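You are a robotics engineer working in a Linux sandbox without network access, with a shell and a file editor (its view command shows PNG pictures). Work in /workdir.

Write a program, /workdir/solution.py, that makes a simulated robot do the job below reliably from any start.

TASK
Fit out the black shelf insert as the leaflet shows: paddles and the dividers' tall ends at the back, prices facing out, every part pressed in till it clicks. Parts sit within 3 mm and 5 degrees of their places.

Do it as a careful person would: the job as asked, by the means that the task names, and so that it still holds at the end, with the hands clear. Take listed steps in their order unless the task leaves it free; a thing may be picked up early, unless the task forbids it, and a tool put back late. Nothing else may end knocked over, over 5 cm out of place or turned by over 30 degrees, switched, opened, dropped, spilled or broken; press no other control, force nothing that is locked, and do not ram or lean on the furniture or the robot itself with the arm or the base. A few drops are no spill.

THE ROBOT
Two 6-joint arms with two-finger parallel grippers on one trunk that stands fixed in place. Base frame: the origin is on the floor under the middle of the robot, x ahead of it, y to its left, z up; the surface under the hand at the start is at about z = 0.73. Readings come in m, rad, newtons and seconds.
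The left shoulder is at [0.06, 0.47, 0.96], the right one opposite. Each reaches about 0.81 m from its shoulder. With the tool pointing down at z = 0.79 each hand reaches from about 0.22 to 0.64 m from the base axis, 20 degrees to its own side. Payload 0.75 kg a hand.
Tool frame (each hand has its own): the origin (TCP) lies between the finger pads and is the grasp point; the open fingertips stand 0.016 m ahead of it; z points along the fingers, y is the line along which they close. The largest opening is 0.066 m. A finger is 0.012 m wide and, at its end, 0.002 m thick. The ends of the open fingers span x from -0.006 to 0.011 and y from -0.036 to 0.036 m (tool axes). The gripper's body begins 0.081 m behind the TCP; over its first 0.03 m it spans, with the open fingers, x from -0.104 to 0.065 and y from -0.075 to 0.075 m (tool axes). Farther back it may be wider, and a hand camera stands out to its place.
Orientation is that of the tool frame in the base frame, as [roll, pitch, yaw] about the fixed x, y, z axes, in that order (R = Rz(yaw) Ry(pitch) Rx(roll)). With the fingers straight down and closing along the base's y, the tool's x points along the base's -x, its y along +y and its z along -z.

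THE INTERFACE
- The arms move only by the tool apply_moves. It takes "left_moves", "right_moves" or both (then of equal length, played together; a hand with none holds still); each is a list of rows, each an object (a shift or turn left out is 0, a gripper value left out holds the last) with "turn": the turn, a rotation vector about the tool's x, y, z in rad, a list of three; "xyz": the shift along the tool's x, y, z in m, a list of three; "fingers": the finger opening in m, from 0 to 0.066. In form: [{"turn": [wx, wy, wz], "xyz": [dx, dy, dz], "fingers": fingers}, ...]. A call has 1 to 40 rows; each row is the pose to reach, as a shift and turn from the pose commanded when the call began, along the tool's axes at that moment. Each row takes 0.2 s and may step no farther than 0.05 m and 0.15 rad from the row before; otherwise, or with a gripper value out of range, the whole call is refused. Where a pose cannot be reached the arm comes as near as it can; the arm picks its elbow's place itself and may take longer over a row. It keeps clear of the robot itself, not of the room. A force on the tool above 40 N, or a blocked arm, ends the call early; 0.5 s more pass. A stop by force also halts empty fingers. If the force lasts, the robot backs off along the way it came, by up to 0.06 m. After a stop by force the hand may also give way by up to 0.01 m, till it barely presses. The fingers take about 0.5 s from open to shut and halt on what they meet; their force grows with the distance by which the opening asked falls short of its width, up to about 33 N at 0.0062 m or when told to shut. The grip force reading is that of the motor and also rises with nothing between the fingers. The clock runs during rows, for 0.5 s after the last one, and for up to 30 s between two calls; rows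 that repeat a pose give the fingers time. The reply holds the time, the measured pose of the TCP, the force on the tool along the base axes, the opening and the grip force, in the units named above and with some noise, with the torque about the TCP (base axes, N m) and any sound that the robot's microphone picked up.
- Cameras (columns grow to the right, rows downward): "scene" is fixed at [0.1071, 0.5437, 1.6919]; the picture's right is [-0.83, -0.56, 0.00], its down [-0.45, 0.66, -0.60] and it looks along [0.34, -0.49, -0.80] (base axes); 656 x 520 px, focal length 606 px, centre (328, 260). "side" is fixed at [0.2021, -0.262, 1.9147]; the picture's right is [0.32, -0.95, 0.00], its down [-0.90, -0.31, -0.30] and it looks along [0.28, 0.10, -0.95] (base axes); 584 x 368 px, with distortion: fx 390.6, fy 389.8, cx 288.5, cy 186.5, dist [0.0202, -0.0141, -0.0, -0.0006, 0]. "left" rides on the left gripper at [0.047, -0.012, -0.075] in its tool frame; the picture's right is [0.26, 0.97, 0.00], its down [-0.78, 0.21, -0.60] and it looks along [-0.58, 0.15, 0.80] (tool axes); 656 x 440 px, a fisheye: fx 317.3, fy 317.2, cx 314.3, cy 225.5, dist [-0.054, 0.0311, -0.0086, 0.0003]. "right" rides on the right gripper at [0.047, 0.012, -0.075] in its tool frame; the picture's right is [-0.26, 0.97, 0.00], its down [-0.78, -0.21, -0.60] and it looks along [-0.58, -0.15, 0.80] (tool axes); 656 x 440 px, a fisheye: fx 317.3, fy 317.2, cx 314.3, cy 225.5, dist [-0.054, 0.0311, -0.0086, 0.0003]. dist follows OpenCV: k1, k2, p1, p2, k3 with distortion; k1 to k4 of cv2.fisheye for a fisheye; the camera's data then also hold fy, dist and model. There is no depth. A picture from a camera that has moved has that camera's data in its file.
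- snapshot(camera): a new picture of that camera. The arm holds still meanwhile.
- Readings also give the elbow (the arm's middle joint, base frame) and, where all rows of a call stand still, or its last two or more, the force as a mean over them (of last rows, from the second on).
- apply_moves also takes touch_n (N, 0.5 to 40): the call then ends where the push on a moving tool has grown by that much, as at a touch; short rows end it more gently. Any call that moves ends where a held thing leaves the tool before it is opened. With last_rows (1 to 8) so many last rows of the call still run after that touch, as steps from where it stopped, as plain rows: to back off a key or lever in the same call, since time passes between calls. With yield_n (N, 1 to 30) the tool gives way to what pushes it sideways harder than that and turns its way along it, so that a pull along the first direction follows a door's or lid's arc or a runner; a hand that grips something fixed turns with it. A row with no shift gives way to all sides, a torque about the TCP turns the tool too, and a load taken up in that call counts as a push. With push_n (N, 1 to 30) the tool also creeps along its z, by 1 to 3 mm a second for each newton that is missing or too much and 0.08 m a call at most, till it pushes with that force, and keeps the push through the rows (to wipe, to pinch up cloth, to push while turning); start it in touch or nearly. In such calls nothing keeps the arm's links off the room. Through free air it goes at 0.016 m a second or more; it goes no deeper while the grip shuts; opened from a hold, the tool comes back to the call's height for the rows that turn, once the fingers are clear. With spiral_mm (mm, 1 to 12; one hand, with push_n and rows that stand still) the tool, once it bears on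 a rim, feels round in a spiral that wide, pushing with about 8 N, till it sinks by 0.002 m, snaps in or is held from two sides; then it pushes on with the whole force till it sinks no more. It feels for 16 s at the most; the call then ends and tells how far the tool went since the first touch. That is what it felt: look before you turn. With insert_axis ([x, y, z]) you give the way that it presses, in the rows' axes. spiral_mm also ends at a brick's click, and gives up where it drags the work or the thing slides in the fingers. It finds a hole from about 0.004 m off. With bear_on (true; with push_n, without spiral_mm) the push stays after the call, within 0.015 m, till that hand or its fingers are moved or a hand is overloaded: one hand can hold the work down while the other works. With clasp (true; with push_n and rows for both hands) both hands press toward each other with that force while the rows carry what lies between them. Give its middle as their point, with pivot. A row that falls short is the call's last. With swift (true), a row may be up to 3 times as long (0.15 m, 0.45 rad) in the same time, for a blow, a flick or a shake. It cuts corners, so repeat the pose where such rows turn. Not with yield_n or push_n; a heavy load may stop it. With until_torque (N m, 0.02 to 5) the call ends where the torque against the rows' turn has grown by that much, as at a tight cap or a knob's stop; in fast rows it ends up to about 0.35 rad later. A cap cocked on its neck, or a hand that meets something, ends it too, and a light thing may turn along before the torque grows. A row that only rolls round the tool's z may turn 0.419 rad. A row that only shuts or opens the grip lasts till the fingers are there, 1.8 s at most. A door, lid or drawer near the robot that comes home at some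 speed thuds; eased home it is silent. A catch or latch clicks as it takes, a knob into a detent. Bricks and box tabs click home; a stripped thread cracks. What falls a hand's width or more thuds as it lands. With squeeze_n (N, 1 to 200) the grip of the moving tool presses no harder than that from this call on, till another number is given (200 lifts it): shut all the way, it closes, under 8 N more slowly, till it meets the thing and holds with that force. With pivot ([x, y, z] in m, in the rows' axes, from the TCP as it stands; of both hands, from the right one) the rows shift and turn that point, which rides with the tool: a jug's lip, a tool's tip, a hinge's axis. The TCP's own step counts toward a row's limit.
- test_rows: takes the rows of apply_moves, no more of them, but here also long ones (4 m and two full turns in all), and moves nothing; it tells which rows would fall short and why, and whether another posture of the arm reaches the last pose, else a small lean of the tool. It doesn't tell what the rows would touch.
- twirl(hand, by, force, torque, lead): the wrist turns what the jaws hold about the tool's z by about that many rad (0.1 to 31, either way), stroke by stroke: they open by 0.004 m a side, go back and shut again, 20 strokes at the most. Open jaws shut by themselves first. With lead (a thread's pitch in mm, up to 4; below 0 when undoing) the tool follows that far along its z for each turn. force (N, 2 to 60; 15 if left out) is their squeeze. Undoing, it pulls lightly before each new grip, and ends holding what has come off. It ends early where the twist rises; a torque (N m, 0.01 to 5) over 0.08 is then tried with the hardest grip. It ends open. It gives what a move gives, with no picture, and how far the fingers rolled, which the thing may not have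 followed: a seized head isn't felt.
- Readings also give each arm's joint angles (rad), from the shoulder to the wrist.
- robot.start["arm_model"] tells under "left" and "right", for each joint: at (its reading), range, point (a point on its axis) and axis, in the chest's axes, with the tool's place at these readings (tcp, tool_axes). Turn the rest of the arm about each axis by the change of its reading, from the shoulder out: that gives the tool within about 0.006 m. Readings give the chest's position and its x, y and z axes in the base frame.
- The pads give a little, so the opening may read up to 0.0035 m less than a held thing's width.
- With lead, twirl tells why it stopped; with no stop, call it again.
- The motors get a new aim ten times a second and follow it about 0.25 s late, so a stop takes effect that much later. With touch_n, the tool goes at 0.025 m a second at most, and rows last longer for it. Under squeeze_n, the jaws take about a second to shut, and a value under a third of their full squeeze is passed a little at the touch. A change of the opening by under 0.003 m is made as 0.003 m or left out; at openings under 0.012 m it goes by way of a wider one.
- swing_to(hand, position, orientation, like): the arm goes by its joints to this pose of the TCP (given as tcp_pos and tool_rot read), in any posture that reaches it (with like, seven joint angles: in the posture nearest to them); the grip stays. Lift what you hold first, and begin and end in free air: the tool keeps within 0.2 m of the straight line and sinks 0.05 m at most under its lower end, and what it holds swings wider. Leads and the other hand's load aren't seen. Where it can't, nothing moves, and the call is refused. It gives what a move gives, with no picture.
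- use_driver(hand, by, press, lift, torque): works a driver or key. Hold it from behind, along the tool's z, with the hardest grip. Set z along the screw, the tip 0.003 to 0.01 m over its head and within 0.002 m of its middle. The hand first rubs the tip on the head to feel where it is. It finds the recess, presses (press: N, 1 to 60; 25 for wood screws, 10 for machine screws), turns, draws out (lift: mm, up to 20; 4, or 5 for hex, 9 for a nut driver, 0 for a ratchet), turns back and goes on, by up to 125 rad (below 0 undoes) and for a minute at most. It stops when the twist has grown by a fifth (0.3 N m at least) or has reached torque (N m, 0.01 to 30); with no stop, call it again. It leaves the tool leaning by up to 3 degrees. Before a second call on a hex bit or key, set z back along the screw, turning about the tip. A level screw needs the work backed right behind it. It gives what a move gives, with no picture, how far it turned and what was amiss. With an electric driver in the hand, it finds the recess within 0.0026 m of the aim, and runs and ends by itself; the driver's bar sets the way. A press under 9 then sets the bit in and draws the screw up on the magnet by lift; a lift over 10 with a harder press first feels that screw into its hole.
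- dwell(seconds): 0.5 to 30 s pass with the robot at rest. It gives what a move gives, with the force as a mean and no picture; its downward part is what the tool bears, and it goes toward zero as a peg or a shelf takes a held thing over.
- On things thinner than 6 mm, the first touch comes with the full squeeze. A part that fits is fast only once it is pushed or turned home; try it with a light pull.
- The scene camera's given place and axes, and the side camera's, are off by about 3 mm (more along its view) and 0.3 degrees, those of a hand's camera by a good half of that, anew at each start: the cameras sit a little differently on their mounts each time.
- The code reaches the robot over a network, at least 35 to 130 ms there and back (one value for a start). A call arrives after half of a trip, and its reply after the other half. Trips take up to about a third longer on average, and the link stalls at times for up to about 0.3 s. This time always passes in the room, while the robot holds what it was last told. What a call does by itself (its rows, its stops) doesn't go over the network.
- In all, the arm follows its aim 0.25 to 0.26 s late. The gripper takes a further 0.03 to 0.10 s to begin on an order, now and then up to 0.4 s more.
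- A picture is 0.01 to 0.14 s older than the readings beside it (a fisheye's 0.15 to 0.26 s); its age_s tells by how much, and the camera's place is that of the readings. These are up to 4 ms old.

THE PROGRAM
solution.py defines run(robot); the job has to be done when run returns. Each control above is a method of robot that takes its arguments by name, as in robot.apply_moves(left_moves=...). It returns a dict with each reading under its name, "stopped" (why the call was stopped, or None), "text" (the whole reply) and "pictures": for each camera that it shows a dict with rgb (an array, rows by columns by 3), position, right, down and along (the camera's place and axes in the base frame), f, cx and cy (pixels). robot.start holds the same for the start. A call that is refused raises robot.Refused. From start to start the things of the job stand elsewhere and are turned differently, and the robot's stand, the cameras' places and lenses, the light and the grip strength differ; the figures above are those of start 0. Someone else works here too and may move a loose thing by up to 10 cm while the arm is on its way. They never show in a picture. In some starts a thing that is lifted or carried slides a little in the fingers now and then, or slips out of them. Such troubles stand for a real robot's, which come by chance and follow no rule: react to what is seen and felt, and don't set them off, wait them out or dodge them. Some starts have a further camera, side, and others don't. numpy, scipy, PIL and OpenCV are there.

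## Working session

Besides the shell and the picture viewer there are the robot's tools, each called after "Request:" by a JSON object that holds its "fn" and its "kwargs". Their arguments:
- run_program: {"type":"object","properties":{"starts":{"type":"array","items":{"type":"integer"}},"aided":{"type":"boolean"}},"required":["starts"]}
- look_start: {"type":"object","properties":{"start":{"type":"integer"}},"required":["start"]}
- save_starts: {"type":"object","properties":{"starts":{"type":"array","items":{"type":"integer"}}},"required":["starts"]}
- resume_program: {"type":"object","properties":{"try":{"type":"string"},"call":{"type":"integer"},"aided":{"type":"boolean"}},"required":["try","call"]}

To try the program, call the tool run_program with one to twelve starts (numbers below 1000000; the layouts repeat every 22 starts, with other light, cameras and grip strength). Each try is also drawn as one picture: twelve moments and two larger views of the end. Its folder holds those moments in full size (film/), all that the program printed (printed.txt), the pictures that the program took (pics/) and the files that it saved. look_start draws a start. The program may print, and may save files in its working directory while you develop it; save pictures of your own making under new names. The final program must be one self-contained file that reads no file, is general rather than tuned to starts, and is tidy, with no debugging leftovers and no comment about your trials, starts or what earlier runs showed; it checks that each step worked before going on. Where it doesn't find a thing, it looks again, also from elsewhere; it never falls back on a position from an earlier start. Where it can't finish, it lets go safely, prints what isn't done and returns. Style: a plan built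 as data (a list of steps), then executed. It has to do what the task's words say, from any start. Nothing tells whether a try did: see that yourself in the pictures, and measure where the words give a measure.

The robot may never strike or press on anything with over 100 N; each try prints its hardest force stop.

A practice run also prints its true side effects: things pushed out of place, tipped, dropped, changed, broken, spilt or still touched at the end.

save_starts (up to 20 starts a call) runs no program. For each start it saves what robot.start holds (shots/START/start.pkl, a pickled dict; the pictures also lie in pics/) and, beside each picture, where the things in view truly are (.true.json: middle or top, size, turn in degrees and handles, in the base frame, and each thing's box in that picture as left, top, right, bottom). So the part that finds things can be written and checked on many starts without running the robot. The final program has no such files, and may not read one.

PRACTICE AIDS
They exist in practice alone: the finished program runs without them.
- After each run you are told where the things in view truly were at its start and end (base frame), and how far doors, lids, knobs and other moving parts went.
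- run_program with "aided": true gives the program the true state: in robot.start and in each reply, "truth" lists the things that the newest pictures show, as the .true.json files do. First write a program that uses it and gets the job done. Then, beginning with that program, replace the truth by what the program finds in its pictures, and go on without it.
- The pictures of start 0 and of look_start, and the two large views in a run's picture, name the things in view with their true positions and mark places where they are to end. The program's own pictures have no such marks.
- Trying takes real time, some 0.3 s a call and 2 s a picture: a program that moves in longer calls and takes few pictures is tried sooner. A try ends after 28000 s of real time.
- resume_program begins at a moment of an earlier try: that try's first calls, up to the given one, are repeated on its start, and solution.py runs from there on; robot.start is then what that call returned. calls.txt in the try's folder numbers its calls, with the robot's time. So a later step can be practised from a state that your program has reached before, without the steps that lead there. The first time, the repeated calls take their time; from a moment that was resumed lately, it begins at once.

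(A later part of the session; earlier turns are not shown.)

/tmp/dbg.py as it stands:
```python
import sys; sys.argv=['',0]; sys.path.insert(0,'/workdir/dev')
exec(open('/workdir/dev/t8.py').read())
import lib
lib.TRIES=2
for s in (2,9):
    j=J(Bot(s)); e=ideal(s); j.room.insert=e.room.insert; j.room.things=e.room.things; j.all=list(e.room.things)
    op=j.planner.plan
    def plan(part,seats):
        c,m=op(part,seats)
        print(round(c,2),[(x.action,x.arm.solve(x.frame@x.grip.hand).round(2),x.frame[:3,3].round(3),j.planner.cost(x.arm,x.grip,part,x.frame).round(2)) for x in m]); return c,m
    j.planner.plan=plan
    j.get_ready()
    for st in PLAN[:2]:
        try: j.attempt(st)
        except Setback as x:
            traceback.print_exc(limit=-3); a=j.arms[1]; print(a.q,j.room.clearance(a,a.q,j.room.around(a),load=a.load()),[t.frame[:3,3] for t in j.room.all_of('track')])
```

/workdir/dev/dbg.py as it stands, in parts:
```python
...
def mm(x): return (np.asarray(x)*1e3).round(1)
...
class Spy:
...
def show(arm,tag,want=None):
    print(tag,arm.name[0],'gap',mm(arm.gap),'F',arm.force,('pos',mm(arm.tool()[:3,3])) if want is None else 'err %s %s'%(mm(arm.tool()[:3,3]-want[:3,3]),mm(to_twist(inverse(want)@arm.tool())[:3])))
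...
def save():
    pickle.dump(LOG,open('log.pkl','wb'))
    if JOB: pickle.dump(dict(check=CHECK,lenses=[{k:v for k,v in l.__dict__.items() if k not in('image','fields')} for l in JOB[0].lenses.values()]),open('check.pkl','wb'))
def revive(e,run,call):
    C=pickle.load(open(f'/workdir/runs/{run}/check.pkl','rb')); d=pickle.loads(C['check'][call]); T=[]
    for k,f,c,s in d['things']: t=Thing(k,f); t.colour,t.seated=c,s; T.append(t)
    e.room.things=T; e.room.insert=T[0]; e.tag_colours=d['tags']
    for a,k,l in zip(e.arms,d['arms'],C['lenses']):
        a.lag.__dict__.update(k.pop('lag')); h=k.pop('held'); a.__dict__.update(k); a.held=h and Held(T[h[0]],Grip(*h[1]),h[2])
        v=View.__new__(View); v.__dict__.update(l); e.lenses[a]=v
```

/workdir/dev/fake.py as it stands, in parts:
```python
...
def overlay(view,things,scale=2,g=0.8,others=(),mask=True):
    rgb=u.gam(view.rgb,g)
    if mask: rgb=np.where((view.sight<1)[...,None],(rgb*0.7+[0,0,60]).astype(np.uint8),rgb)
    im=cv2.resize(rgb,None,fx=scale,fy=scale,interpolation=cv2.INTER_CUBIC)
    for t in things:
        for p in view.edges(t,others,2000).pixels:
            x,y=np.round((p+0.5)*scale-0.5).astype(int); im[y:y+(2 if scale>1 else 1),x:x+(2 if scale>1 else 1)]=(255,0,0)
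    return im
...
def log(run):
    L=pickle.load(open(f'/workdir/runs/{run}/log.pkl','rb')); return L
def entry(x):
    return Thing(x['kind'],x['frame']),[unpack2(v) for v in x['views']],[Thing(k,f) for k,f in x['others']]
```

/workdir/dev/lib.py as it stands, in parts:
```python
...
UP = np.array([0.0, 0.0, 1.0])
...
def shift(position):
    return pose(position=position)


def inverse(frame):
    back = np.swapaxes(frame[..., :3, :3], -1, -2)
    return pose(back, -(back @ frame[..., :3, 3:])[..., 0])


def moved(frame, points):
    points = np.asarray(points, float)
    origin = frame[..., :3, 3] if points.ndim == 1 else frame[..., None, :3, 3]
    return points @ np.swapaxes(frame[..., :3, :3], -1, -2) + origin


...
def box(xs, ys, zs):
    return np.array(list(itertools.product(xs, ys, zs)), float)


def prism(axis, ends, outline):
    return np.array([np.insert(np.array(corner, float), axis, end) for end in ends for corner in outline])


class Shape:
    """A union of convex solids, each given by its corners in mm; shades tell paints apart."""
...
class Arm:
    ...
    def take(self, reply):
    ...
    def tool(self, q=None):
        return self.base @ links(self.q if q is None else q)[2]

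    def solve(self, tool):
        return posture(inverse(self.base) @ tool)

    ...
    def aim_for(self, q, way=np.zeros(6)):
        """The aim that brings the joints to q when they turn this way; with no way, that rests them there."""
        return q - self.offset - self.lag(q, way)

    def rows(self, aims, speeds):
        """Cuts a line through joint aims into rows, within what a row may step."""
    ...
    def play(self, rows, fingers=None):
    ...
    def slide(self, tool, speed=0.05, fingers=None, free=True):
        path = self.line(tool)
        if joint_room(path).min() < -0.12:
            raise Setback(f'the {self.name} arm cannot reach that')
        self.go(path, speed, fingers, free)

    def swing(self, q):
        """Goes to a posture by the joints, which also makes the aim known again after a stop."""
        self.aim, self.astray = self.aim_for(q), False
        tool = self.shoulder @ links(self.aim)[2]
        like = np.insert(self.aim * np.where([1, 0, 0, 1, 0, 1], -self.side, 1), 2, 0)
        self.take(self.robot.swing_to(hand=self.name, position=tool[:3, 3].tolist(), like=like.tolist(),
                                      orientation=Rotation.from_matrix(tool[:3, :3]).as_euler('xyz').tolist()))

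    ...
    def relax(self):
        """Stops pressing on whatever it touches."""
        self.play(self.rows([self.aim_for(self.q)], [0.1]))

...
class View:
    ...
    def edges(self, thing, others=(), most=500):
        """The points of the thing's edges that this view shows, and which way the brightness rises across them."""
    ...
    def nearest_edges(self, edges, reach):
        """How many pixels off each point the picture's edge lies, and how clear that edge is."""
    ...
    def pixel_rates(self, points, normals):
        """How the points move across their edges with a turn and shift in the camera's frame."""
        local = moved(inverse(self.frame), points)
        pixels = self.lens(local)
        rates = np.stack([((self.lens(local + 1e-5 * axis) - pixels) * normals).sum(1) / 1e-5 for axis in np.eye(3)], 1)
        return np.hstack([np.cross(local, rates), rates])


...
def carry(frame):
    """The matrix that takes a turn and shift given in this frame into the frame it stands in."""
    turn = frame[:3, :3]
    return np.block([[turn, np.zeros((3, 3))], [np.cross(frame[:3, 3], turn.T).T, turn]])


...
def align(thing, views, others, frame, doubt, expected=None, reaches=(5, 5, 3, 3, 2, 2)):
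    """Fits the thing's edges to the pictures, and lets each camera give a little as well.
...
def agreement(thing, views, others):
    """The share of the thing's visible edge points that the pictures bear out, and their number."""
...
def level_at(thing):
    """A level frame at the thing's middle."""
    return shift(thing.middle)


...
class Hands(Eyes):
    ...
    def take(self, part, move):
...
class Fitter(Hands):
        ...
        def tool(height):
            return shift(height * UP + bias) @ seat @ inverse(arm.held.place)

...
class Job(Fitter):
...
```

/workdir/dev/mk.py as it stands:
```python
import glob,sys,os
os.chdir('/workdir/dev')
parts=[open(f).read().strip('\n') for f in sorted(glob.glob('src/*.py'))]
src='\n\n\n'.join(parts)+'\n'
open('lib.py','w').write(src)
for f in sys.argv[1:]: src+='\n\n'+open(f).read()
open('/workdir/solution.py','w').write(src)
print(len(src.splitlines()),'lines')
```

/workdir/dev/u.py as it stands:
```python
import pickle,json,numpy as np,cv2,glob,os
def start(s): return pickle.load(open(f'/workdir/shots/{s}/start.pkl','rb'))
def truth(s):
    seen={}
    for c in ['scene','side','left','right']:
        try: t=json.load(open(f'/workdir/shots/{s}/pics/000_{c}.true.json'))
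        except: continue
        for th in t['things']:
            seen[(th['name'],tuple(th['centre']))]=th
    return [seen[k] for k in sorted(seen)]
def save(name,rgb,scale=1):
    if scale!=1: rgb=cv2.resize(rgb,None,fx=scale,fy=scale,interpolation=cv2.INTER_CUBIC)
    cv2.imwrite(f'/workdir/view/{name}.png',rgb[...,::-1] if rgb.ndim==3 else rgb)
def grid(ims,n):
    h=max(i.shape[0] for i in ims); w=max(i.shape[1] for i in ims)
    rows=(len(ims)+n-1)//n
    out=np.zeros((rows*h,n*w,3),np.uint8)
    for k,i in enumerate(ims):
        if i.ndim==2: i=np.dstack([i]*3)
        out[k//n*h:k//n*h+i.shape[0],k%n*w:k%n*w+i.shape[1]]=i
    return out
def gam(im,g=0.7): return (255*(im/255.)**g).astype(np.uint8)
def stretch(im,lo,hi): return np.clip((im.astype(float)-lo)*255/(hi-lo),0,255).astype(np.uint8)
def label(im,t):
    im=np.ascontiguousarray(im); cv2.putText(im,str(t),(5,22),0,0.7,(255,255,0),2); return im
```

View /workdir/view/a.png

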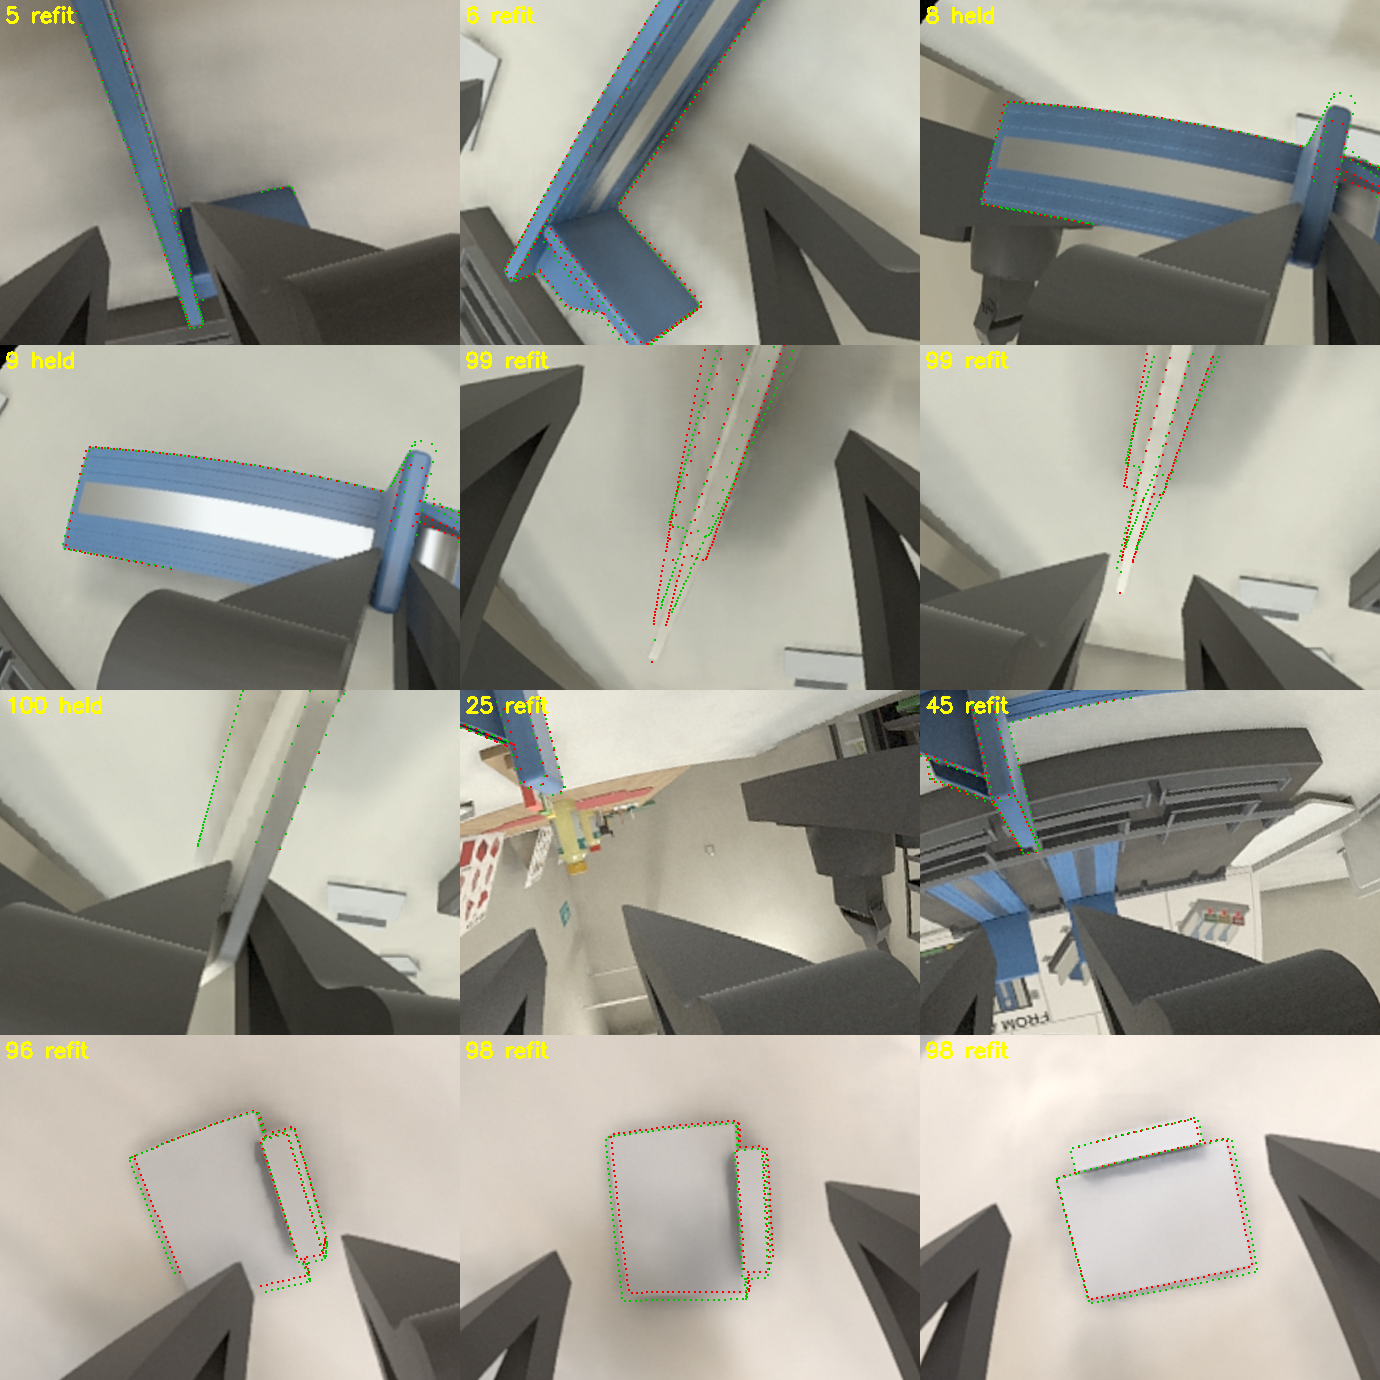

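```bash
cd /workdir/dev; python3 - <<'E'
import u,re,glob,collections
seen=set()
for s in (1,5,11,16):
  for t in u.truth(s):
    k=(t['name'],tuple(t['size']),t['tilt'])
    if k not in seen and ('stop' in k[0] or 'track' in k[0] or 'divider' in k[0] or 'red lane' in k[0]): seen.add(k); print(k,t['centre'][2])
G=collections.defaultdict(list)
for f in glob.glob('/workdir/runs/015_*/printed.txt'):
    for l in open(f):
        m=re.match(r"== Step\(kind='(\w+)'",l)
        if m:k=m[1]
        m=re.match(r" close \w gap ([\d.]+)",l)
        if m:o=round(float(m[1]))
        m=re.match(r" shut \w gap ([\d.]+)",l)
        if m:G[k,o].append(float(m[1]))
for k in sorted(G): print(k,min(G[k]),max(G[k]),len(G[k]))
E
sed -n 1,60p ba.py; cat m_parts.py | head -50
```

```text
('front stop', (0.058, 0.017, 0.052), 99) 0.736
('pusher track', (0.04, 0.15, 0.058), 91) 0.75
('pusher track', (0.04, 0.15, 0.058), 0) 0.759
('red lane tag', (0.058, 0.007, 0.038), 0) 0.757
('shelf divider', (0.02, 0.15, 0.06), 0) 0.76
('shelf divider', (0.02, 0.15, 0.06), 98) 0.736
('shelf divider', (0.02, 0.15, 0.06), 94) 0.738
('front stop', (0.058, 0.017, 0.052), 91) 0.738
('shelf divider', (0.02, 0.15, 0.06), 91) 0.74
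('divider', 20) 2.9 3.0 28
('divider', 21) 3.0 3.0 1
('stop', 24) 7.8 8.0 8
('stop', 65) 56.8 56.8 1
('stop', 66) 56.7 56.8 11
('tag', 23) 5.8 5.9 16
('track', 21) 5.0 5.1 7
('track', 22) 5.0 5.0 6
('track', 54) 37.0 37.1 7
('track', 56) 38.9 39.1 8
from u import *
from geom import *
from scipy.optimize import least_squares
L=pickle.load(open('geo0.pkl','rb'))
def P(i): return L[i][2]['pictures'][L[i][1]]
def delta(v): return T(rv(v[:3]),v[3:6])
def fmask(h):
    ims=[P(i)['rgb'].max(2) for i in range(2,59) if L[i][1]==h]
    m=np.percentile(ims,90,axis=0)<95
    return cv2.dilate(m.astype(np.uint8),np.ones((9,9),np.uint8))>0
FM={h:fmask(h) for h in SH}
def prep(p):
    if 'im' not in p: p['im']=cv2.GaussianBlur(np.sqrt(p['rgb'].astype(np.float32))*16,(0,0),0.6)
    return p['im']
def profile(p,uv,n,R):
    im=prep(p); s=np.arange(-R-1,R+1.01,0.5); t=np.stack([n[:,1],-n[:,0]],1); acc=0
    for k in(-1.5,0,1.5):
        q=(uv[:,None]+s[None,:,None]*n[:,None]+k*t[:,None]).astype(np.float32)
        acc=acc+cv2.remap(im,q[...,0],q[...,1],cv2.INTER_LINEAR,borderMode=cv2.BORDER_REPLICATE)/3
    return s[1:-1],(acc[:,2:]-acc[:,:-2])
def measure(p,uv,n,R,pol=None,thr=2.0):
    s,g=profile(p,uv,n,R); m=np.sqrt((g*g).mean(2))
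    if pol is not None: m=np.where(pol[:,None]*g.sum(2)<0,0,m)
    pk=(m[:,1:-1]>=m[:,:-2])&(m[:,1:-1]>m[:,2:])&(m[:,1:-1]>thr)
    sc=np.where(pk,np.sqrt(np.minimum(m[:,1:-1],30))*np.exp(-0.5*(s[1:-1]/(0.6*R))**2),0); k=sc.argmax(1)+1; r=np.arange(len(uv))
    a,b,c=m[r,k-1],m[r,k],m[r,k+1]; off=s[k]+0.25*(a-c)/np.minimum(a-2*b+c,-1e-6)
    return off,np.where(sc.max(1)>0,np.minimum(b,8)/8,0)
def edges(i,sh,M,polf=None,others=()):
    p=P(i) if isinstance(i,int) else i; idx,uv,n,hit=vis_edges(p,sh,M,others)
    ok=~FM[L[i][1]][uv[:,1].round().astype(int),uv[:,0].round().astype(int)] if isinstance(i,int) and i>1 else np.ones(len(uv),bool)
    pol=None
    if polf:
        d=polf(hit[1])-polf(hit[0]); pol=np.sign(d); ok&=np.abs(d)>0.15; pol=pol[ok]
    return p,idx[ok],uv[ok],n[ok],pol
def shift_init(i,sh,M,R=40,polf=None,rolls=(-.08,-.04,0,.04,.08),scales=(0.94,1,1.06)):
    p,idx,uv,n,pol=edges(i,sh,M,polf); im=cv2.GaussianBlur(prep(p),(0,0),1.5)
    gx=cv2.Sobel(im,cv2.CV_32F,1,0)/8; gy=cv2.Sobel(im,cv2.CV_32F,0,1)/8
    if i>1: gx[FM[L[i][1]]]=0; gy[FM[L[i][1]]]=0
    k=np.random.default_rng(0).permutation(len(uv))[:250]; uv,n,idx=uv[k],n[k],idx[k]; pol=None if pol is None else pol[k]
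    c=uv.mean(0); sft=np.array([(a,b) for a in range(-R,R+1,2) for b in range(-R,R+1,2)]); best=(-1,)
    for r in rolls:
      for sc in scales:
        u=(uv-c)@Rz(r)[:2,:2].T*sc+c; q=(u[None]+sft[:,None]).astype(np.float32)
        g=cv2.remap(gx,q[...,0],q[...,1],cv2.INTER_NEAREST)*n[:,0,None]+cv2.remap(gy,q[...,0],q[...,1],cv2.INTER_NEAREST)*n[:,1,None]
        g=np.sqrt((g*g).mean(2)) if pol is None else g.mean(2)*pol
        s=np.tanh(g/4).sum(1); j=s.argmax()
        if s[j]>best[0]: best=(s[j],u+sft[j])
    X=xf(M,sh.P[idx]); v=least_squares(lambda v:np.r_[(proj_c(p,xf(delta(v),X))-best[1]).ravel(),v[:3]*100,v[3:]*1000],np.zeros(6)).x
    return delta(v)@M
def adjust(build,par,free,views,Ms,R,polf=None,step=0.003,its=1,quiet=False):
    for it in range(its):
        sh=Shape(build(par),step); rows=[];rhs=[];nv=len(views); dP=[]
        for k in free:
            q=dict(par); q[k]+=0.01; V=np.vstack([v[0] if isinstance(v,tuple) else v for v in build(q)]); dP.append((V-sh.V)/0.01)
        tot=[]
        for a,i in enumerate(views):
            M=Ms[a]; p,idx,uv,n,pol=edges(i,sh,M,polf)
            if len(idx)<5: tot.append(0); continue
            off,w=measure(p,uv,n,R,pol); X=xf(M,sh.P[idx])
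            g=np.stack([((proj_c(p,X+1e-5*e)-uv)*n).sum(1)/1e-5 for e in np.eye(3)],1)
from ba import *
import sys
def track(q):
    q=type('o',(),q)
    S=[box(-75,75,-q.w,q.w,0,q.b),box(q.p0,q.p1,-q.pw,q.pw,1,q.H)]
    for s in(-1,1): S.append(prism(1,s*q.r0,s*q.r1,[(q.p1-1,1),(q.rx,1),(q.rx,q.rz),(q.rtx,q.rtz),(q.p1-1,q.rtz)]))
    return S
def stop(q):
    q=type('o',(),q)
    return [box(-q.fx,q.fx,-q.fy,q.fy,0,q.fh),box(q.c-q.t,q.c+q.t,-29,29,q.z0,q.H)]
def divider(q):
    q=type('o',(),q)
    return [box(-75,75,-q.w,q.w,0,q.b),prism(1,-q.t,q.t,[(q.x0,1),(q.x1,1),(q.x1,q.H),(q.k,q.H),(q.x0,q.h)])]
def tag(q):
    q=type('o',(),q)
    return [box(-q.t,q.t,-29,29,0,q.H)]
def lying(c,yaw,tilt,H,axis,side,flip):
    # truth frame: x width, y long(track/divider) ; own frame X=truth y
    R=Rz(D(yaw+90+flip))@(Rx(side*D(tilt)) if axis==0 else Ry(side*D(tilt)))
    return T(R,c)@T(None,[0,0,-H/2000])
def score(i,sh,M):
    p,idx,uv,n,_=edges(i,sh,M); off,w=measure(p,uv,n,3); return ((np.abs(off)<1.2)*w).sum()/(len(w)+5)
def init(build,par,groups,axis,H):
    sh=Shape(build(par),0.002); views=[];Ms=[]
    for vs,c,yaw,tilt in groups:
        best=None
        for side in((1,-1) if tilt else (1,)):
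            for flip in(0,180):
                W=lying(c,yaw,tilt,H,axis,side,flip); m=[shift_init(i,sh,inv(camT(P(i)))@W,R=44,rolls=(-.05,0,.05),scales=(.95,1,1.05)) for i in vs]
                adjust(build,dict(par),[],vs,m,6,step=0.002,its=3,quiet=True); s=np.mean([score(i,sh,M) for i,M in zip(vs,m)])
                if best is None or s>best[0]: best=(s,side,flip,m)
        print(vs,best[:3]); views+=vs; Ms+=best[3]
    return views,Ms
K={'track':(track,dict(w=20,b=7,p0=45,p1=51,pw=18,H=58,r0=9,r1=12,rx=73,rz=20,rtx=52,rtz=44),[([15,16,17,18,20,3],[0.441,-0.196,0.75],-155,91),([21,22,23,24],[0.665,-0.298,0.75],-83,91)],0,58),
 'stop':(stop,dict(fx=8.5,fy=20,fh=7,c=0,t=2,z0=9,H=52),[([25,26,27,28,29],[0.431,-0.34,0.736],42,99),([30,31,32,33],[0.522,-0.353,0.736],-83,99)],1,52),
 'divider':(divider,dict(w=10,b=4,t=2,x0=-73,x1=73,H=60,k=-30,h=28),[([41,43,44,45,46],[0.638,0.382,0.736],74,98),([47,48,50],[0.59,0.195,0.76],-90,0)],0,60),
 'tag':(tag,dict(t=3.5,H=38),[([51,53,54,55,56],[0.43,0.3,0.757],-107,0)],0,38)}
def crop(i,sh,M,w=375,h=300):
    im=overlay(P(i),[(sh,M)],2,1.0); c=proj_c(P(i),xf(M,sh.P)).mean(0)*2; x=int(np.clip(c[0]-w/2,0,im.shape[1]-w)); y=int(np.clip(c[1]-h/2,0,im.shape[0]-h)); return label(im[y:y+h,x:x+w],i)
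if __name__=='__main__':
  out=[]
  for k in sys.argv[1:]:
    build,par,groups,axis,H=K[k]; views,Ms=init(build,par,groups,axis,H)
    for R in(6,4,3,2): adjust(build,par,list(par) if k!='tag' else ['t'],views,Ms,R,step=0.002,its=3,quiet=R>2)
    pickle.dump((par,views,Ms),open(k+'.pkl','wb')); sh=Shape(build(par),0.002)
    out+=[crop(i,sh,M) for i,M in zip(views,Ms)][:8]
  save('a',grid(out,4))
```

```bash
cd /workdir/dev; export OMP_NUM_THREADS=1; cat > t11.py <<'E'
from fake import *
import sys
from scipy.spatial import cKDTree
def O(q): return type('o',(),q)
def track(q):
    q=O(q); G=[(q.p1-1,1),(q.rx,1),(q.rx,q.rz),(q.rtx,q.rtz),(q.p1-1,q.rtz)]
    return Shape([box((-q.L,q.L),(-q.w,q.w),(q.z0,q.b)),box((q.p0,q.p1),(-q.pw,q.pw),(1,q.H)),prism(Y,(q.r0,q.r1),G),prism(Y,(-q.r1,-q.r0),G)])
def stop(q):
    q=O(q); return Shape([box((-q.fx,q.fx),(-q.fy,q.fy),(0,q.fh)),box((-q.t,q.t),(-q.w,q.w),(q.z0,q.H))],step=2)
def divider(q):
    q=O(q); return Shape([box((-q.L,q.L),(-q.w,q.w),(0,q.b)),prism(Y,(-q.t,q.t),[(q.x0,1),(q.x1,1),(q.x1,q.H),(q.k,q.H),(q.x0,q.h)])])
def tag(q):
    q=O(q); return Shape([box((-q.t,q.t),(-q.w,q.w),(0,q.H))],step=2)
K={'track':(track,dict(L=75,w=20,z0=0,b=6,p0=42,p1=47,pw=19,H=58,r0=8.5,r1=10.5,rx=69,rz=27,rtx=48,rtz=46),['L','z0']),
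'stop':(stop,dict(fx=8.5,fy=20,fh=8.6,t=1.5,w=29,z0=8.2,H=52),[]),
'divider':(divider,dict(L=75,w=10,b=4,t=2,x0=-74.9,x1=74.9,H=60,k=-30,h=30),[]),'tag':(tag,dict(t=3.5,w=29,H=38),[])}
LL=[x for s in(1,5,11,16) for x in log('015_start%d'%s) if x['tag']!='stock' and len(x['views'])>1]
for kind in sys.argv[1:]:
    build,par,fix=K[kind]; free=[k for k in par if k not in fix]; E=[]
    for x in [x for x in LL if x['kind']==kind][::2 if kind!='stop' else 1]:
        t,vs,oth=entry(x); E.append((t,vs,oth))
    for it in range(5):
        sh=build(par); dP=[]
        for k in free:
            s2=build(dict(par,**{k:par[k]+0.01})); d,j=cKDTree(s2.points).query(sh.points); dP.append(np.where(d[:,None]<2e-5,(s2.points[j]-sh.points)/0.01,0))
        dP=np.array(dP); tree=cKDTree(sh.points); H=np.eye(len(free))/1.0; g=np.zeros(len(free)); A=[]
        for t,vs,oth in E:
            t.shape=sh; cams=[v.frame for v in vs]; fit=align(t,vs,oth,level_at(t),[.1]*3+[.01]*3,reaches=(3,2,2))
            for v,(c,_) in zip(vs,fit): v.frame=c
            a=agreement(t,vs,oth)[0]
            if a>0.55:
                A.append(a); rows=[];off=[];W=[]
                for i,v in enumerate(vs):
                    e=v.edges(t,oth); o,w=v.nearest_edges(e,2); r=v.pixel_rates(moved(t.frame,e.points),e.normals)
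                    R=np.zeros((len(o),len(free)+6+6*len(vs))); j=tree.query(e.points)[1] if len(o) else []
                    Rc=(inverse(v.frame)@t.frame)[:3,:3]
                    R[:,:len(free)]=np.einsum('nk,pnk->np',r[:,3:]@Rc,dP[:,j]); R[:,len(free):len(free)+6]=r@carry(inverse(v.frame)@level_at(t)); R[:,len(free)+6+6*i:][:,:6]=-r
                    rows.append(R);off.append(o);W.append(w*min(1,100/(len(o)+1))/(1+(o/.8)**2))
                R=np.vstack(rows);o=np.concatenate(off);W=np.concatenate(W); M=R.T*W@R+block_diag(np.zeros((len(free),)*2),np.eye(6)*10,*[v.certainty for v in vs]); b=R.T*W@o; n=len(free)
                S=np.linalg.solve(M[n:,n:],M[n:,:n]); H+=M[:n,:n]-M[:n,n:]@S; g+=b[:n]-S.T@b[n:]
            for v,c in zip(vs,cams): v.frame=c
        st=np.linalg.solve(H,g)
        for k,s in zip(free,st): par[k]+=1.5*s
        if it in(0,2,4): print(kind,len(A),round(np.mean(A),3),{k:round(float(v),1) for k,v in par.items()},flush=True)
E
(python3 t11.py track tag > o1.txt &  python3 t11.py stop divider > o2.txt; wait); cat o1.txt o2.txt
```

```text
track 51 0.812 {'L': 75.0, 'w': 20.0, 'z0': 0.0, 'b': 5.7, 'p0': 41.9, 'p1': 46.8, 'pw': 18.7, 'H': 57.3, 'r0': 8.2, 'r1': 10.6, 'rx': 68.7, 'rz': 26.1, 'rtx': 47.8, 'rtz': 45.4}
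track 51 0.847 {'L': 75.0, 'w': 20.0, 'z0': 0.0, 'b': 5.4, 'p0': 41.5, 'p1': 46.6, 'pw': 18.6, 'H': 56.7, 'r0': 7.6, 'r1': 10.6, 'rx': 68.2, 'rz': 25.6, 'rtx': 47.7, 'rtz': 44.9}
track 51 0.84 {'L': 75.0, 'w': 20.0, 'z0': 0.0, 'b': 5.3, 'p0': 41.5, 'p1': 46.5, 'pw': 18.5, 'H': 56.6, 'r0': 7.6, 'r1': 10.6, 'rx': 68.2, 'rz': 25.4, 'rtx': 47.9, 'rtz': 44.7}
tag 26 0.862 {'t': 3.6, 'w': 29.1, 'H': 37.4}
tag 26 0.865 {'t': 3.6, 'w': 29.1, 'H': 37.4}
tag 26 0.864 {'t': 3.6, 'w': 29.1, 'H': 37.4}
stop 66 0.7 {'fx': 8.8, 'fy': 20.0, 'fh': 8.7, 't': 1.7, 'w': 28.8, 'z0': 8.2, 'H': 51.7}
stop 67 0.716 {'fx': 8.7, 'fy': 20.0, 'fh': 8.8, 't': 1.8, 'w': 28.7, 'z0': 8.2, 'H': 51.5}
stop 68 0.72 {'fx': 8.7, 'fy': 20.0, 'fh': 8.8, 't': 1.8, 'w': 28.6, 'z0': 8.2, 'H': 51.3}
divider 55 0.825 {'L': 75.0, 'w': 10.1, 'b': 3.9, 't': 1.9, 'x0': -74.9, 'x1': 74.8, 'H': 59.7, 'k': -29.9, 'h': 29.8}
divider 55 0.831 {'L': 74.9, 'w': 10.1, 'b': 3.9, 't': 1.9, 'x0': -74.8, 'x1': 74.8, 'H': 59.6, 'k': -29.8, 'h': 29.7}
divider 55 0.833 {'L': 74.9, 'w': 10.1, 'b': 3.9, 't': 1.9, 'x0': -74.8, 'x1': 74.7, 'H': 59.6, 'k': -29.7, 'h': 29.6}
```

```bash
cd /workdir/dev; export OMP_NUM_THREADS=1; grep "#0 stock" /workdir/runs/015_start16/printed.txt | tr ')' '\n' | grep -E "sto|div" | tr '\n' ' '; cat > t12.py <<'E'
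from fake import *
ims=[]
for r,i in (('015_start16',2),('015_start1',76),('015_start5',43)):
    t,vs,oth=entry(log(r)[i])
    for v in vs: ims.append(u.label(overlay(v,[t]+[o for o in oth if o.kind in('stop','track')],1,g=.65,others=oth,mask=False)[:,60:560],i))
u.save('a',u.grid(ims,3))
E
python3 t12.py
```

```text
  #0 stock lea(0.814,-0.045,0.862 t0  div(0.622,0.382,0.734 t97  div(0.586,0.233,0.758 t0  div(0.632,0.143,0.735 t97  div(0.676,0.293,0.759 t0  sto(0.632,-0.536,0.734 t97  sto(0.483,-0.381,0.734 t97 
```

View /workdir/view/a.png

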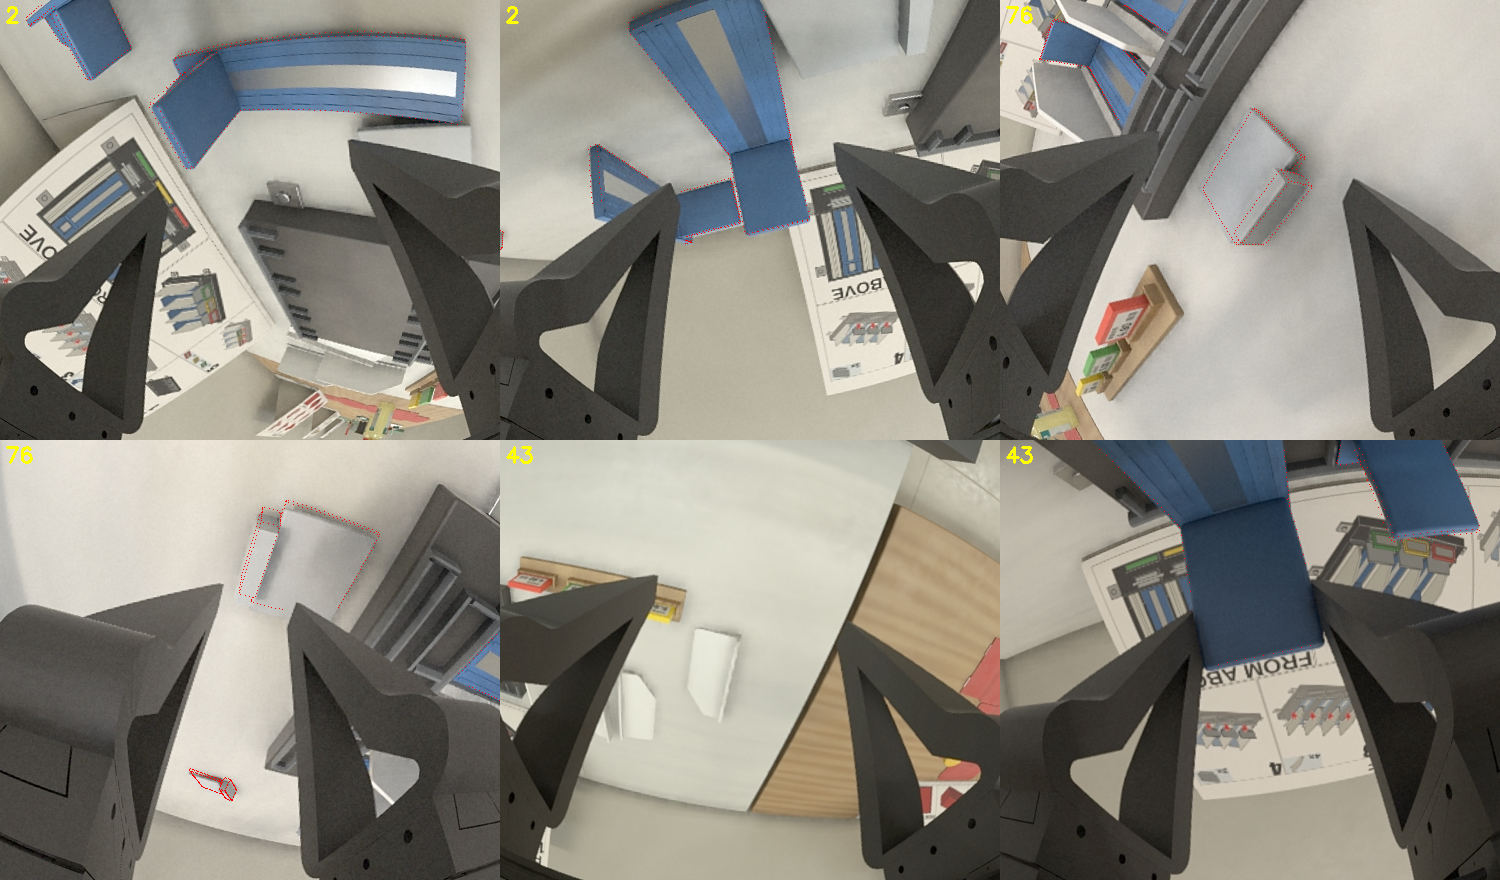

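```bash
cd /workdir/dev; python3 - <<'E'
import u
N={'pusher track':(0,91),'shelf divider':(0,98),'front stop':(0,99)}
for s in range(22):
    T=u.truth(s); o=[(t['name'].split()[1],t['tilt'],t['centre']) for t in T if (t['name'] in N and min(abs(t['tilt']-a) for a in N[t['name']])>0) or ('tag' in t['name'] and t['tilt']>1)]
    print(s,len([t for t in T if t['name'] in N or 'tag' in t['name']]),o,[t['name'] for t in T if t['name'] not in N and 'tag' not in t['name']])
E
grep -hE "^(stop|divider|track|rack) \[" /workdir/runs/015_start*/printed.txt | sed 's/True/T/g; s/False/F/g; s/[(), ]\+/ /g' | cut -c1-170; cat t1.py
```

```text
0 14 [] []
1 14 [('divider', 94, [0.64, 0.167, 0.738])] []
2 14 [('stop', 93, [0.668, -0.18, 0.737])] []
3 14 [] []
4 14 [] []
5 14 [] []
6 14 [] []
7 14 [] []
8 14 [] []
9 14 [] []
10 14 [] []
11 14 [] []
12 14 [] []
13 14 [] []
14 14 [] []
15 14 [] []
16 14 [('stop', 91, [0.549, -0.201, 0.738]), ('divider', 91, [0.625, 0.149, 0.74])] []
17 14 [] []
18 14 [] []
19 14 [] []
20 14 [('stop', 93, [0.628, -0.197, 0.737])] []
21 14 [] []
rack [ 0.47 0.72 T 0.44 0.68 F 0.34 0.58 F 0.35 0.54 F 0.33 0.56 F 0.32 0.53 F 0.32 0.46 F 0.32 0.46 F ]
track [ 0.49 0.81 T 0.57 0.73 T 0.46 0.8 T 0.39 0.57 F 0.34 0.58 F 0.37 0.55 F 0.33 0.55 F 0.37 0.5 F 0.36 0.49 F 0.31 0.52 F 0.35 0.47 F 0.34 0.47 F ]
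divider [ 0.52 0.85 T 0.38 0.81 T 0.35 0.74 T 0.39 0.7 T 0.4 0.68 F 0.35 0.61 F 0.29 0.63 F 0.32 0.58 F 0.31 0.57 F 0.32 0.56 F 0.31 0.49 F 0.29 0.51 F ]
stop [ 0.36 0.7 T 0.32 0.63 T 0.24 0.61 T 0.27 0.51 F 0.24 0.39 F 0.18 0.38 F 0.18 0.33 F 0.18 0.29 F ]
stop [ 0.38 0.59 T 0.17 0.3 F 0.18 0.28 F 0.16 0.15 F 0.15 0.15 F ]
rack [ 0.48 0.68 T 0.46 0.68 F 0.39 0.58 F 0.36 0.56 F 0.38 0.53 F 0.36 0.52 F 0.33 0.45 F 0.34 0.42 F ]
track [ 0.43 0.87 T 0.45 0.73 T 0.4 0.73 T 0.31 0.6 F 0.31 0.55 F 0.32 0.52 F 0.31 0.53 F 0.3 0.53 F 0.26 0.57 F 0.29 0.51 F 0.27 0.52 F 0.26 0.51 F ]
divider [ 0.48 0.77 T 0.49 0.75 T 0.47 0.74 T 0.37 0.79 T 0.38 0.67 F 0.39 0.6 F 0.38 0.57 F 0.31 0.64 F 0.3 0.57 F 0.32 0.54 F 0.31 0.55 F 0.31 0.55 F ]
stop [ 0.29 0.56 T 0.33 0.52 T 0.27 0.55 T 0.3 0.26 F 0.19 0.34 F 0.2 0.32 F 0.2 0.3 F 0.2 0.31 F 0.17 0.3 F 0.2 0.27 F 0.16 0.29 F ]
track [ 0.47 0.72 T 0.31 0.52 F 0.24 0.57 F 0.25 0.52 F 0.28 0.43 F 0.22 0.47 F 0.27 0.41 F 0.21 0.45 F 0.23 0.39 F 0.18 0.43 F 0.19 0.28 F 0.19 0.24 F ]
rack [ 0.49 0.7 T 0.48 0.71 F 0.39 0.61 F 0.38 0.59 F 0.37 0.57 F 0.36 0.49 F 0.35 0.41 F ]
track [ 0.54 0.79 T 0.57 0.72 T 0.45 0.76 T 0.4 0.55 F 0.34 0.6 F 0.34 0.61 F 0.37 0.54 F 0.35 0.56 F 0.32 0.52 F 0.37 0.45 F 0.32 0.48 F 0.32 0.48 F ]
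divider [ 0.48 0.85 T 0.39 0.75 T 0.41 0.67 T 0.31 0.69 T 0.37 0.61 F 0.35 0.59 F 0.32 0.58 F 0.32 0.55 F 0.3 0.54 F 0.32 0.51 F 0.3 0.51 F 0.3 0.5 F ]
stop [ 0.31 0.67 T 0.3 0.58 T 0.21 0.4 F 0.2 0.39 F 0.27 0.28 F 0.21 0.3 F 0.2 0.3 F 0.22 0.25 F 0.19 0.28 F 0.21 0.2 F ]
track [ 0.52 0.81 T 0.43 0.49 F 0.3 0.49 F 0.34 0.4 F 0.28 0.39 F 0.28 0.35 F 0.3 0.32 F 0.27 0.31 F ]
stop [ 0.22 0.25 F 0.22 0.12 F ]
track [ 0.52 0.8 T 0.42 0.43 F 0.31 0.47 F 0.29 0.46 F 0.31 0.37 F 0.26 0.34 F ]
stop [ 0.3 0.53 T 0.23 0.3 F 0.22 0.3 F 0.18 0.17 F ]
rack [ 0.53 0.72 T 0.53 0.71 F 0.41 0.61 F 0.42 0.6 F 0.42 0.6 F 0.39 0.56 F 0.38 0.48 F 0.39 0.46 F ]
track [ 0.52 0.75 T 0.53 0.73 T 0.49 0.76 T 0.37 0.63 F 0.38 0.54 F 0.34 0.57 F 0.37 0.53 F 0.35 0.52 F 0.35 0.53 F 0.34 0.53 F 0.32 0.53 F 0.33 0.52 F ]
divider [ 0.48 0.85 T 0.51 0.79 T 0.54 0.73 T 0.34 0.82 T 0.41 0.67 F 0.36 0.67 F 0.4 0.58 F 0.31 0.64 F 0.28 0.6 F 0.3 0.58 F 0.28 0.59 F 0.3 0.55 F ]
stop [ 0.34 0.71 T 0.36 0.61 T 0.25 0.6 T 0.24 0.41 F 0.22 0.41 F 0.16 0.4 F 0.18 0.36 F 0.2 0.32 F 0.2 0.31 F 0.16 0.34 F 0.19 0.31 F 0.16 0.32 F ]
track [ 0.38 0.77 T 0.26 0.68 F 0.25 0.63 F 0.3 0.46 F 0.2 0.54 F 0.19 0.54 F 0.23 0.49 F 0.24 0.47 F 0.23 0.47 F 0.23 0.38 F 0.18 0.41 F 0.18 0.39 F ]
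stop [ 0.32 0.62 T 0.15 0.44 F 0.26 0.33 F 0.24 0.29 F 0.17 0.34 F 0.16 0.33 F 0.19 0.24 F 0.19 0.21 F 0.19 0.2 F 0.18 0.2 F 0.2 0.18 F 0.17 0.19 F ]
from fake import *
import sys
ims=[]
for s in map(int,sys.argv[1:]):
    e,V=load(s); room=e.room; ins=room.insert; t=time.time()
    for v in V['fixed']: f=v.frame; pin(v,ins,[]); print('pin',agreement(ins,[v],[]),to_twist(inverse(f)@v.frame))
    views=V['survey']+V['cal']+V['fixed']
    lf=find_leaflet(views,ins,room.table); print(read_tag_order(lf,best_views(lf,views,[ins],5),[ins]),time.time()-t)
    known=[ins,lf]
    sw=Sweep(V['survey']+V['fixed'],np.array([.25,-.61]),[.87,.59],room.table); print('sweep',time.time()-t)
    for k,n in(('rack',1),('track',3),('divider',4),('stop',3)):
        known+=detect(k,n,sw,views,known); print(time.time()-t)
    compare(s,known[2:])
    im=np.clip(np.hypot(sw.edges[:,0],sw.edges[:,1]).max(0)*400,0,255).astype(np.uint8)[::-1,::-1]
    ims.append(cv2.resize(im,None,fx=1.8,fy=1.8))
    pickle.dump([(t.kind,t.frame) for t in known],open(f'things{s}.pkl','wb'))
u.save('a',u.grid(ims,2))
```

```bash
cd /workdir/runs/015_start16; ls; sed -n 433,440p calls.txt | cut -c1-260; grep -A9 "> 435" printed.txt | cut -c1-420; grep -h "   >" ../015_start*/printed.txt | sed 's/^ *> [0-9]* //' | sort | uniq -c | sort -rn | cut -c1-200 | head
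```

```text
calls.txt
check.pkl
film
film.png
log.pkl
pics
printed.txt
solution.py
433 1102.6 s apply_moves
434 1104.4 s apply_moves
435 1106.2 s apply_moves
436 1109.0 s apply_moves
437 1109.8 s swing_to
438 1114.9 s apply_moves
439 1116.7 s apply_moves
440 1116.7 s snapshot
   > 435 apply_moves ['stops so far: 1, the hardest at 40 N', 'stopped in row 6 (left hand): the force on the tool passed its limit at 40 N (the readings are from after the stop); the commanded pose is now the measured one'] ['stops so far']
Setback: the left arm was stopped: stopped in row 6 (left hand): the force on the tool passed its limit at 40 N (the readings are from after the stop); the commanded pose is now the measured one
== Step(kind='divider', x=0, y=105) 0.12650858024799966 [('fit', 'left', 4)] call 437 t 1109.8 cpu 121
- fit call 437 t 1109.8 cpu 121
  #69 held divider [-9.3 -6.   0.9  0.6  0.1 -0.6] [0.81 0.8 ]
  #70 held divider [12.3  2.  -2.5 -0.8  0.1  0.9] [0.83 0.76]
  hover [ 1.2 10. ] [-1.2 -0.1  9.5]
  hover [0.4 9.2] [-0.3  0.1  9.1]
  lowered [0.8 1.9] [ 0.2 -0.5  1.6]
 press 14 l gap 2.9 F [-4.6  5.2 16.3] ('pos', array([553.1,  79.6, 800.1]))
      1 apply_moves ['stops so far: 1, the hardest at 40 N', 'stopped in row 6 (left hand): the force on the tool passed its limit at 40 N (the readings are from after the stop); the commanded pose is
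```

```bash
cd /workdir/dev; cat > x6.py <<'E'
def run(robot):
    robot=Spy(robot); e=Job(robot); rd=[a.reading for a in e.arms]; revive(e,'015_start16',410); a=e.arms[0]
    for b in e.arms: b.take(robot.start)
    a.aim=a.reading.copy(); q0=a.reading.copy(); show(a,'after stop'); print('rest aim - reading',mm(a.aim_for(a.q)-a.reading))
    a.play([a.aim]*3); show(a,'null'); print(mm(a.reading-q0))
    a.relax(); show(a,'relaxed'); print(mm(a.reading-q0))
    for i in range(2):
        T=shift(0.04*UP)@a.tool(); a.slide(T,free=False); show(a,'up',T); print(mm(a.reading-a.solve(T)+a.offset))
    a.swing(a.solve(T)); show(a,'swung',T)
    T=shift(0.03*UP)@a.tool(); a.slide(T,free=False); show(a,'up',T); print(mm(a.reading-a.solve(T)+a.offset))
E
python3 mk.py dbg.py x6.py
```

```text
2048 lines
```

Request:
{"fn": "resume_program", "kwargs": {"try": "015_start16", "call": 435}}

```text
start 16: the program ran to its end; ended at 1117 s after 6 calls; force stops 1, the hardest at 40 N; side effects: divider is still touched; picture: runs/016_start16/film.png
truly, at the start (base frame, m): pusher track middle [0.605, -0.25, 0.759], turned -90.0 degrees; pusher track middle [0.67, -0.309, 0.75], turned 86.0 degrees; pusher track middle [0.378, -0.121, 0.75], turned 46.0 degrees; shelf divider middle [0.625, 0.149, 0.74], turned -108.0 degrees; shelf divider middle [0.579, 0.238, 0.76], turned -87.0 degrees; shelf divider middle [0.668, 0.299, 0.76], turned -89.0 degrees; shelf divider middle [0.613, 0.388, 0.736], turned -64.0 degrees; front stop middle [0.549, -0.201, 0.738], turned 11.0 degrees; front stop middle [0.631, -0.53, 0.736], turned -79.0 degrees; front stop middle [0.479, -0.377, 0.736], turned 91.0 degrees; red lane tag middle [0.437, 0.206, 0.757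], turned -95.0 degrees; yellow lane tag middle [0.452, 0.381, 0.757], turned -95.0 degrees; green lane tag middle [0.445, 0.294, 0.757], turned -95.0 degrees; tag rack middle [0.445, 0.294, 0.739], turned -95.0 degrees
truly, at the end (base frame, m): pusher track middle [0.59, -0.02, 0.781], turned -90.0 degrees; pusher track middle [0.59, 0.05, 0.781], turned -90.0 degrees; pusher track middle [0.59, -0.09, 0.781], turned -90.0 degrees; shelf divider middle [0.625, 0.149, 0.74], turned -108.0 degrees; shelf divider middle [0.59, 0.015, 0.782], turned -90.0 degrees; shelf divider middle [0.594, 0.083, 0.928], turned -89.0 degrees; shelf divider middle [0.613, 0.388, 0.736], turned -64.0 degrees; front stop middle [0.549, -0.201, 0.736], turned 10.0 degrees; front stop middle [0.631, -0.53, 0.736], turned -79.0 degrees; front stop middle [0.479, -0.377, 0.736], turned 91.0 degrees; red lane tag middle [0.437, 0.206, 0.757], turned -95.0 degrees; yellow lane tag middle [0.452, 0.381, 0.757], turned -95.0 degrees; green lane tag middle [0.445, 0.294, 0.757], turned -95.0 degrees; pusher shelf leaflet middle [0.829, -0.039, 0.863], turned -90.0 degrees; tag rack middle [0.445, 0.294, 0.739], turned -95.0 degrees
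after stop l gap 2.9 F [ 4.5 -4.4  1.7] ('pos', array([552.9,  79.1, 799.8]))
rest aim - reading [  0.1 -31.4  -4.6   1.8  -1.9   0. ]
null l gap 2.9 F [ 5.  -5.3  0.6] ('pos', array([552.8,  79. , 799.9]))
[-0.7  1.  -2.4  1.   3.1 -2.6]
relaxed l gap 2.9 F [ 2.5 -2.6 -8.4] ('pos', array([552.9,  79.2, 800. ]))
[-0.3  1.8 -4.8 -0.7  6.5  1.2]
up l gap 2.9 F [-9.9  9.5 -3.3] err [ 2.5 -1.4 17.1] [ 14.3 -19.5 -11. ]
[  0.7 -27.1  -0.6   1.6   2.1  -2.3]
up l gap 2.9 F [-4.1  3.9 -3.3] err [ 1.8 -1.1 16.4] [ 17.8 -17.9 -10.7]
[  1.5 -23.3  -5.3  -2.8   1.    1.2]
swung l gap 2.9 F [ 1.5 -1.4  3.4] err [ 1.9 -0.8 15.8] [ 14.9 -17.8 -12.5]
up l gap 2.9 F [10.6 -8.3  1.3] err [-0.3  0.4 -0.3] [-0.  -0.9 -2.4]
[-0.  -3.3  7.4  1.3 -4.4 -4.3]
```

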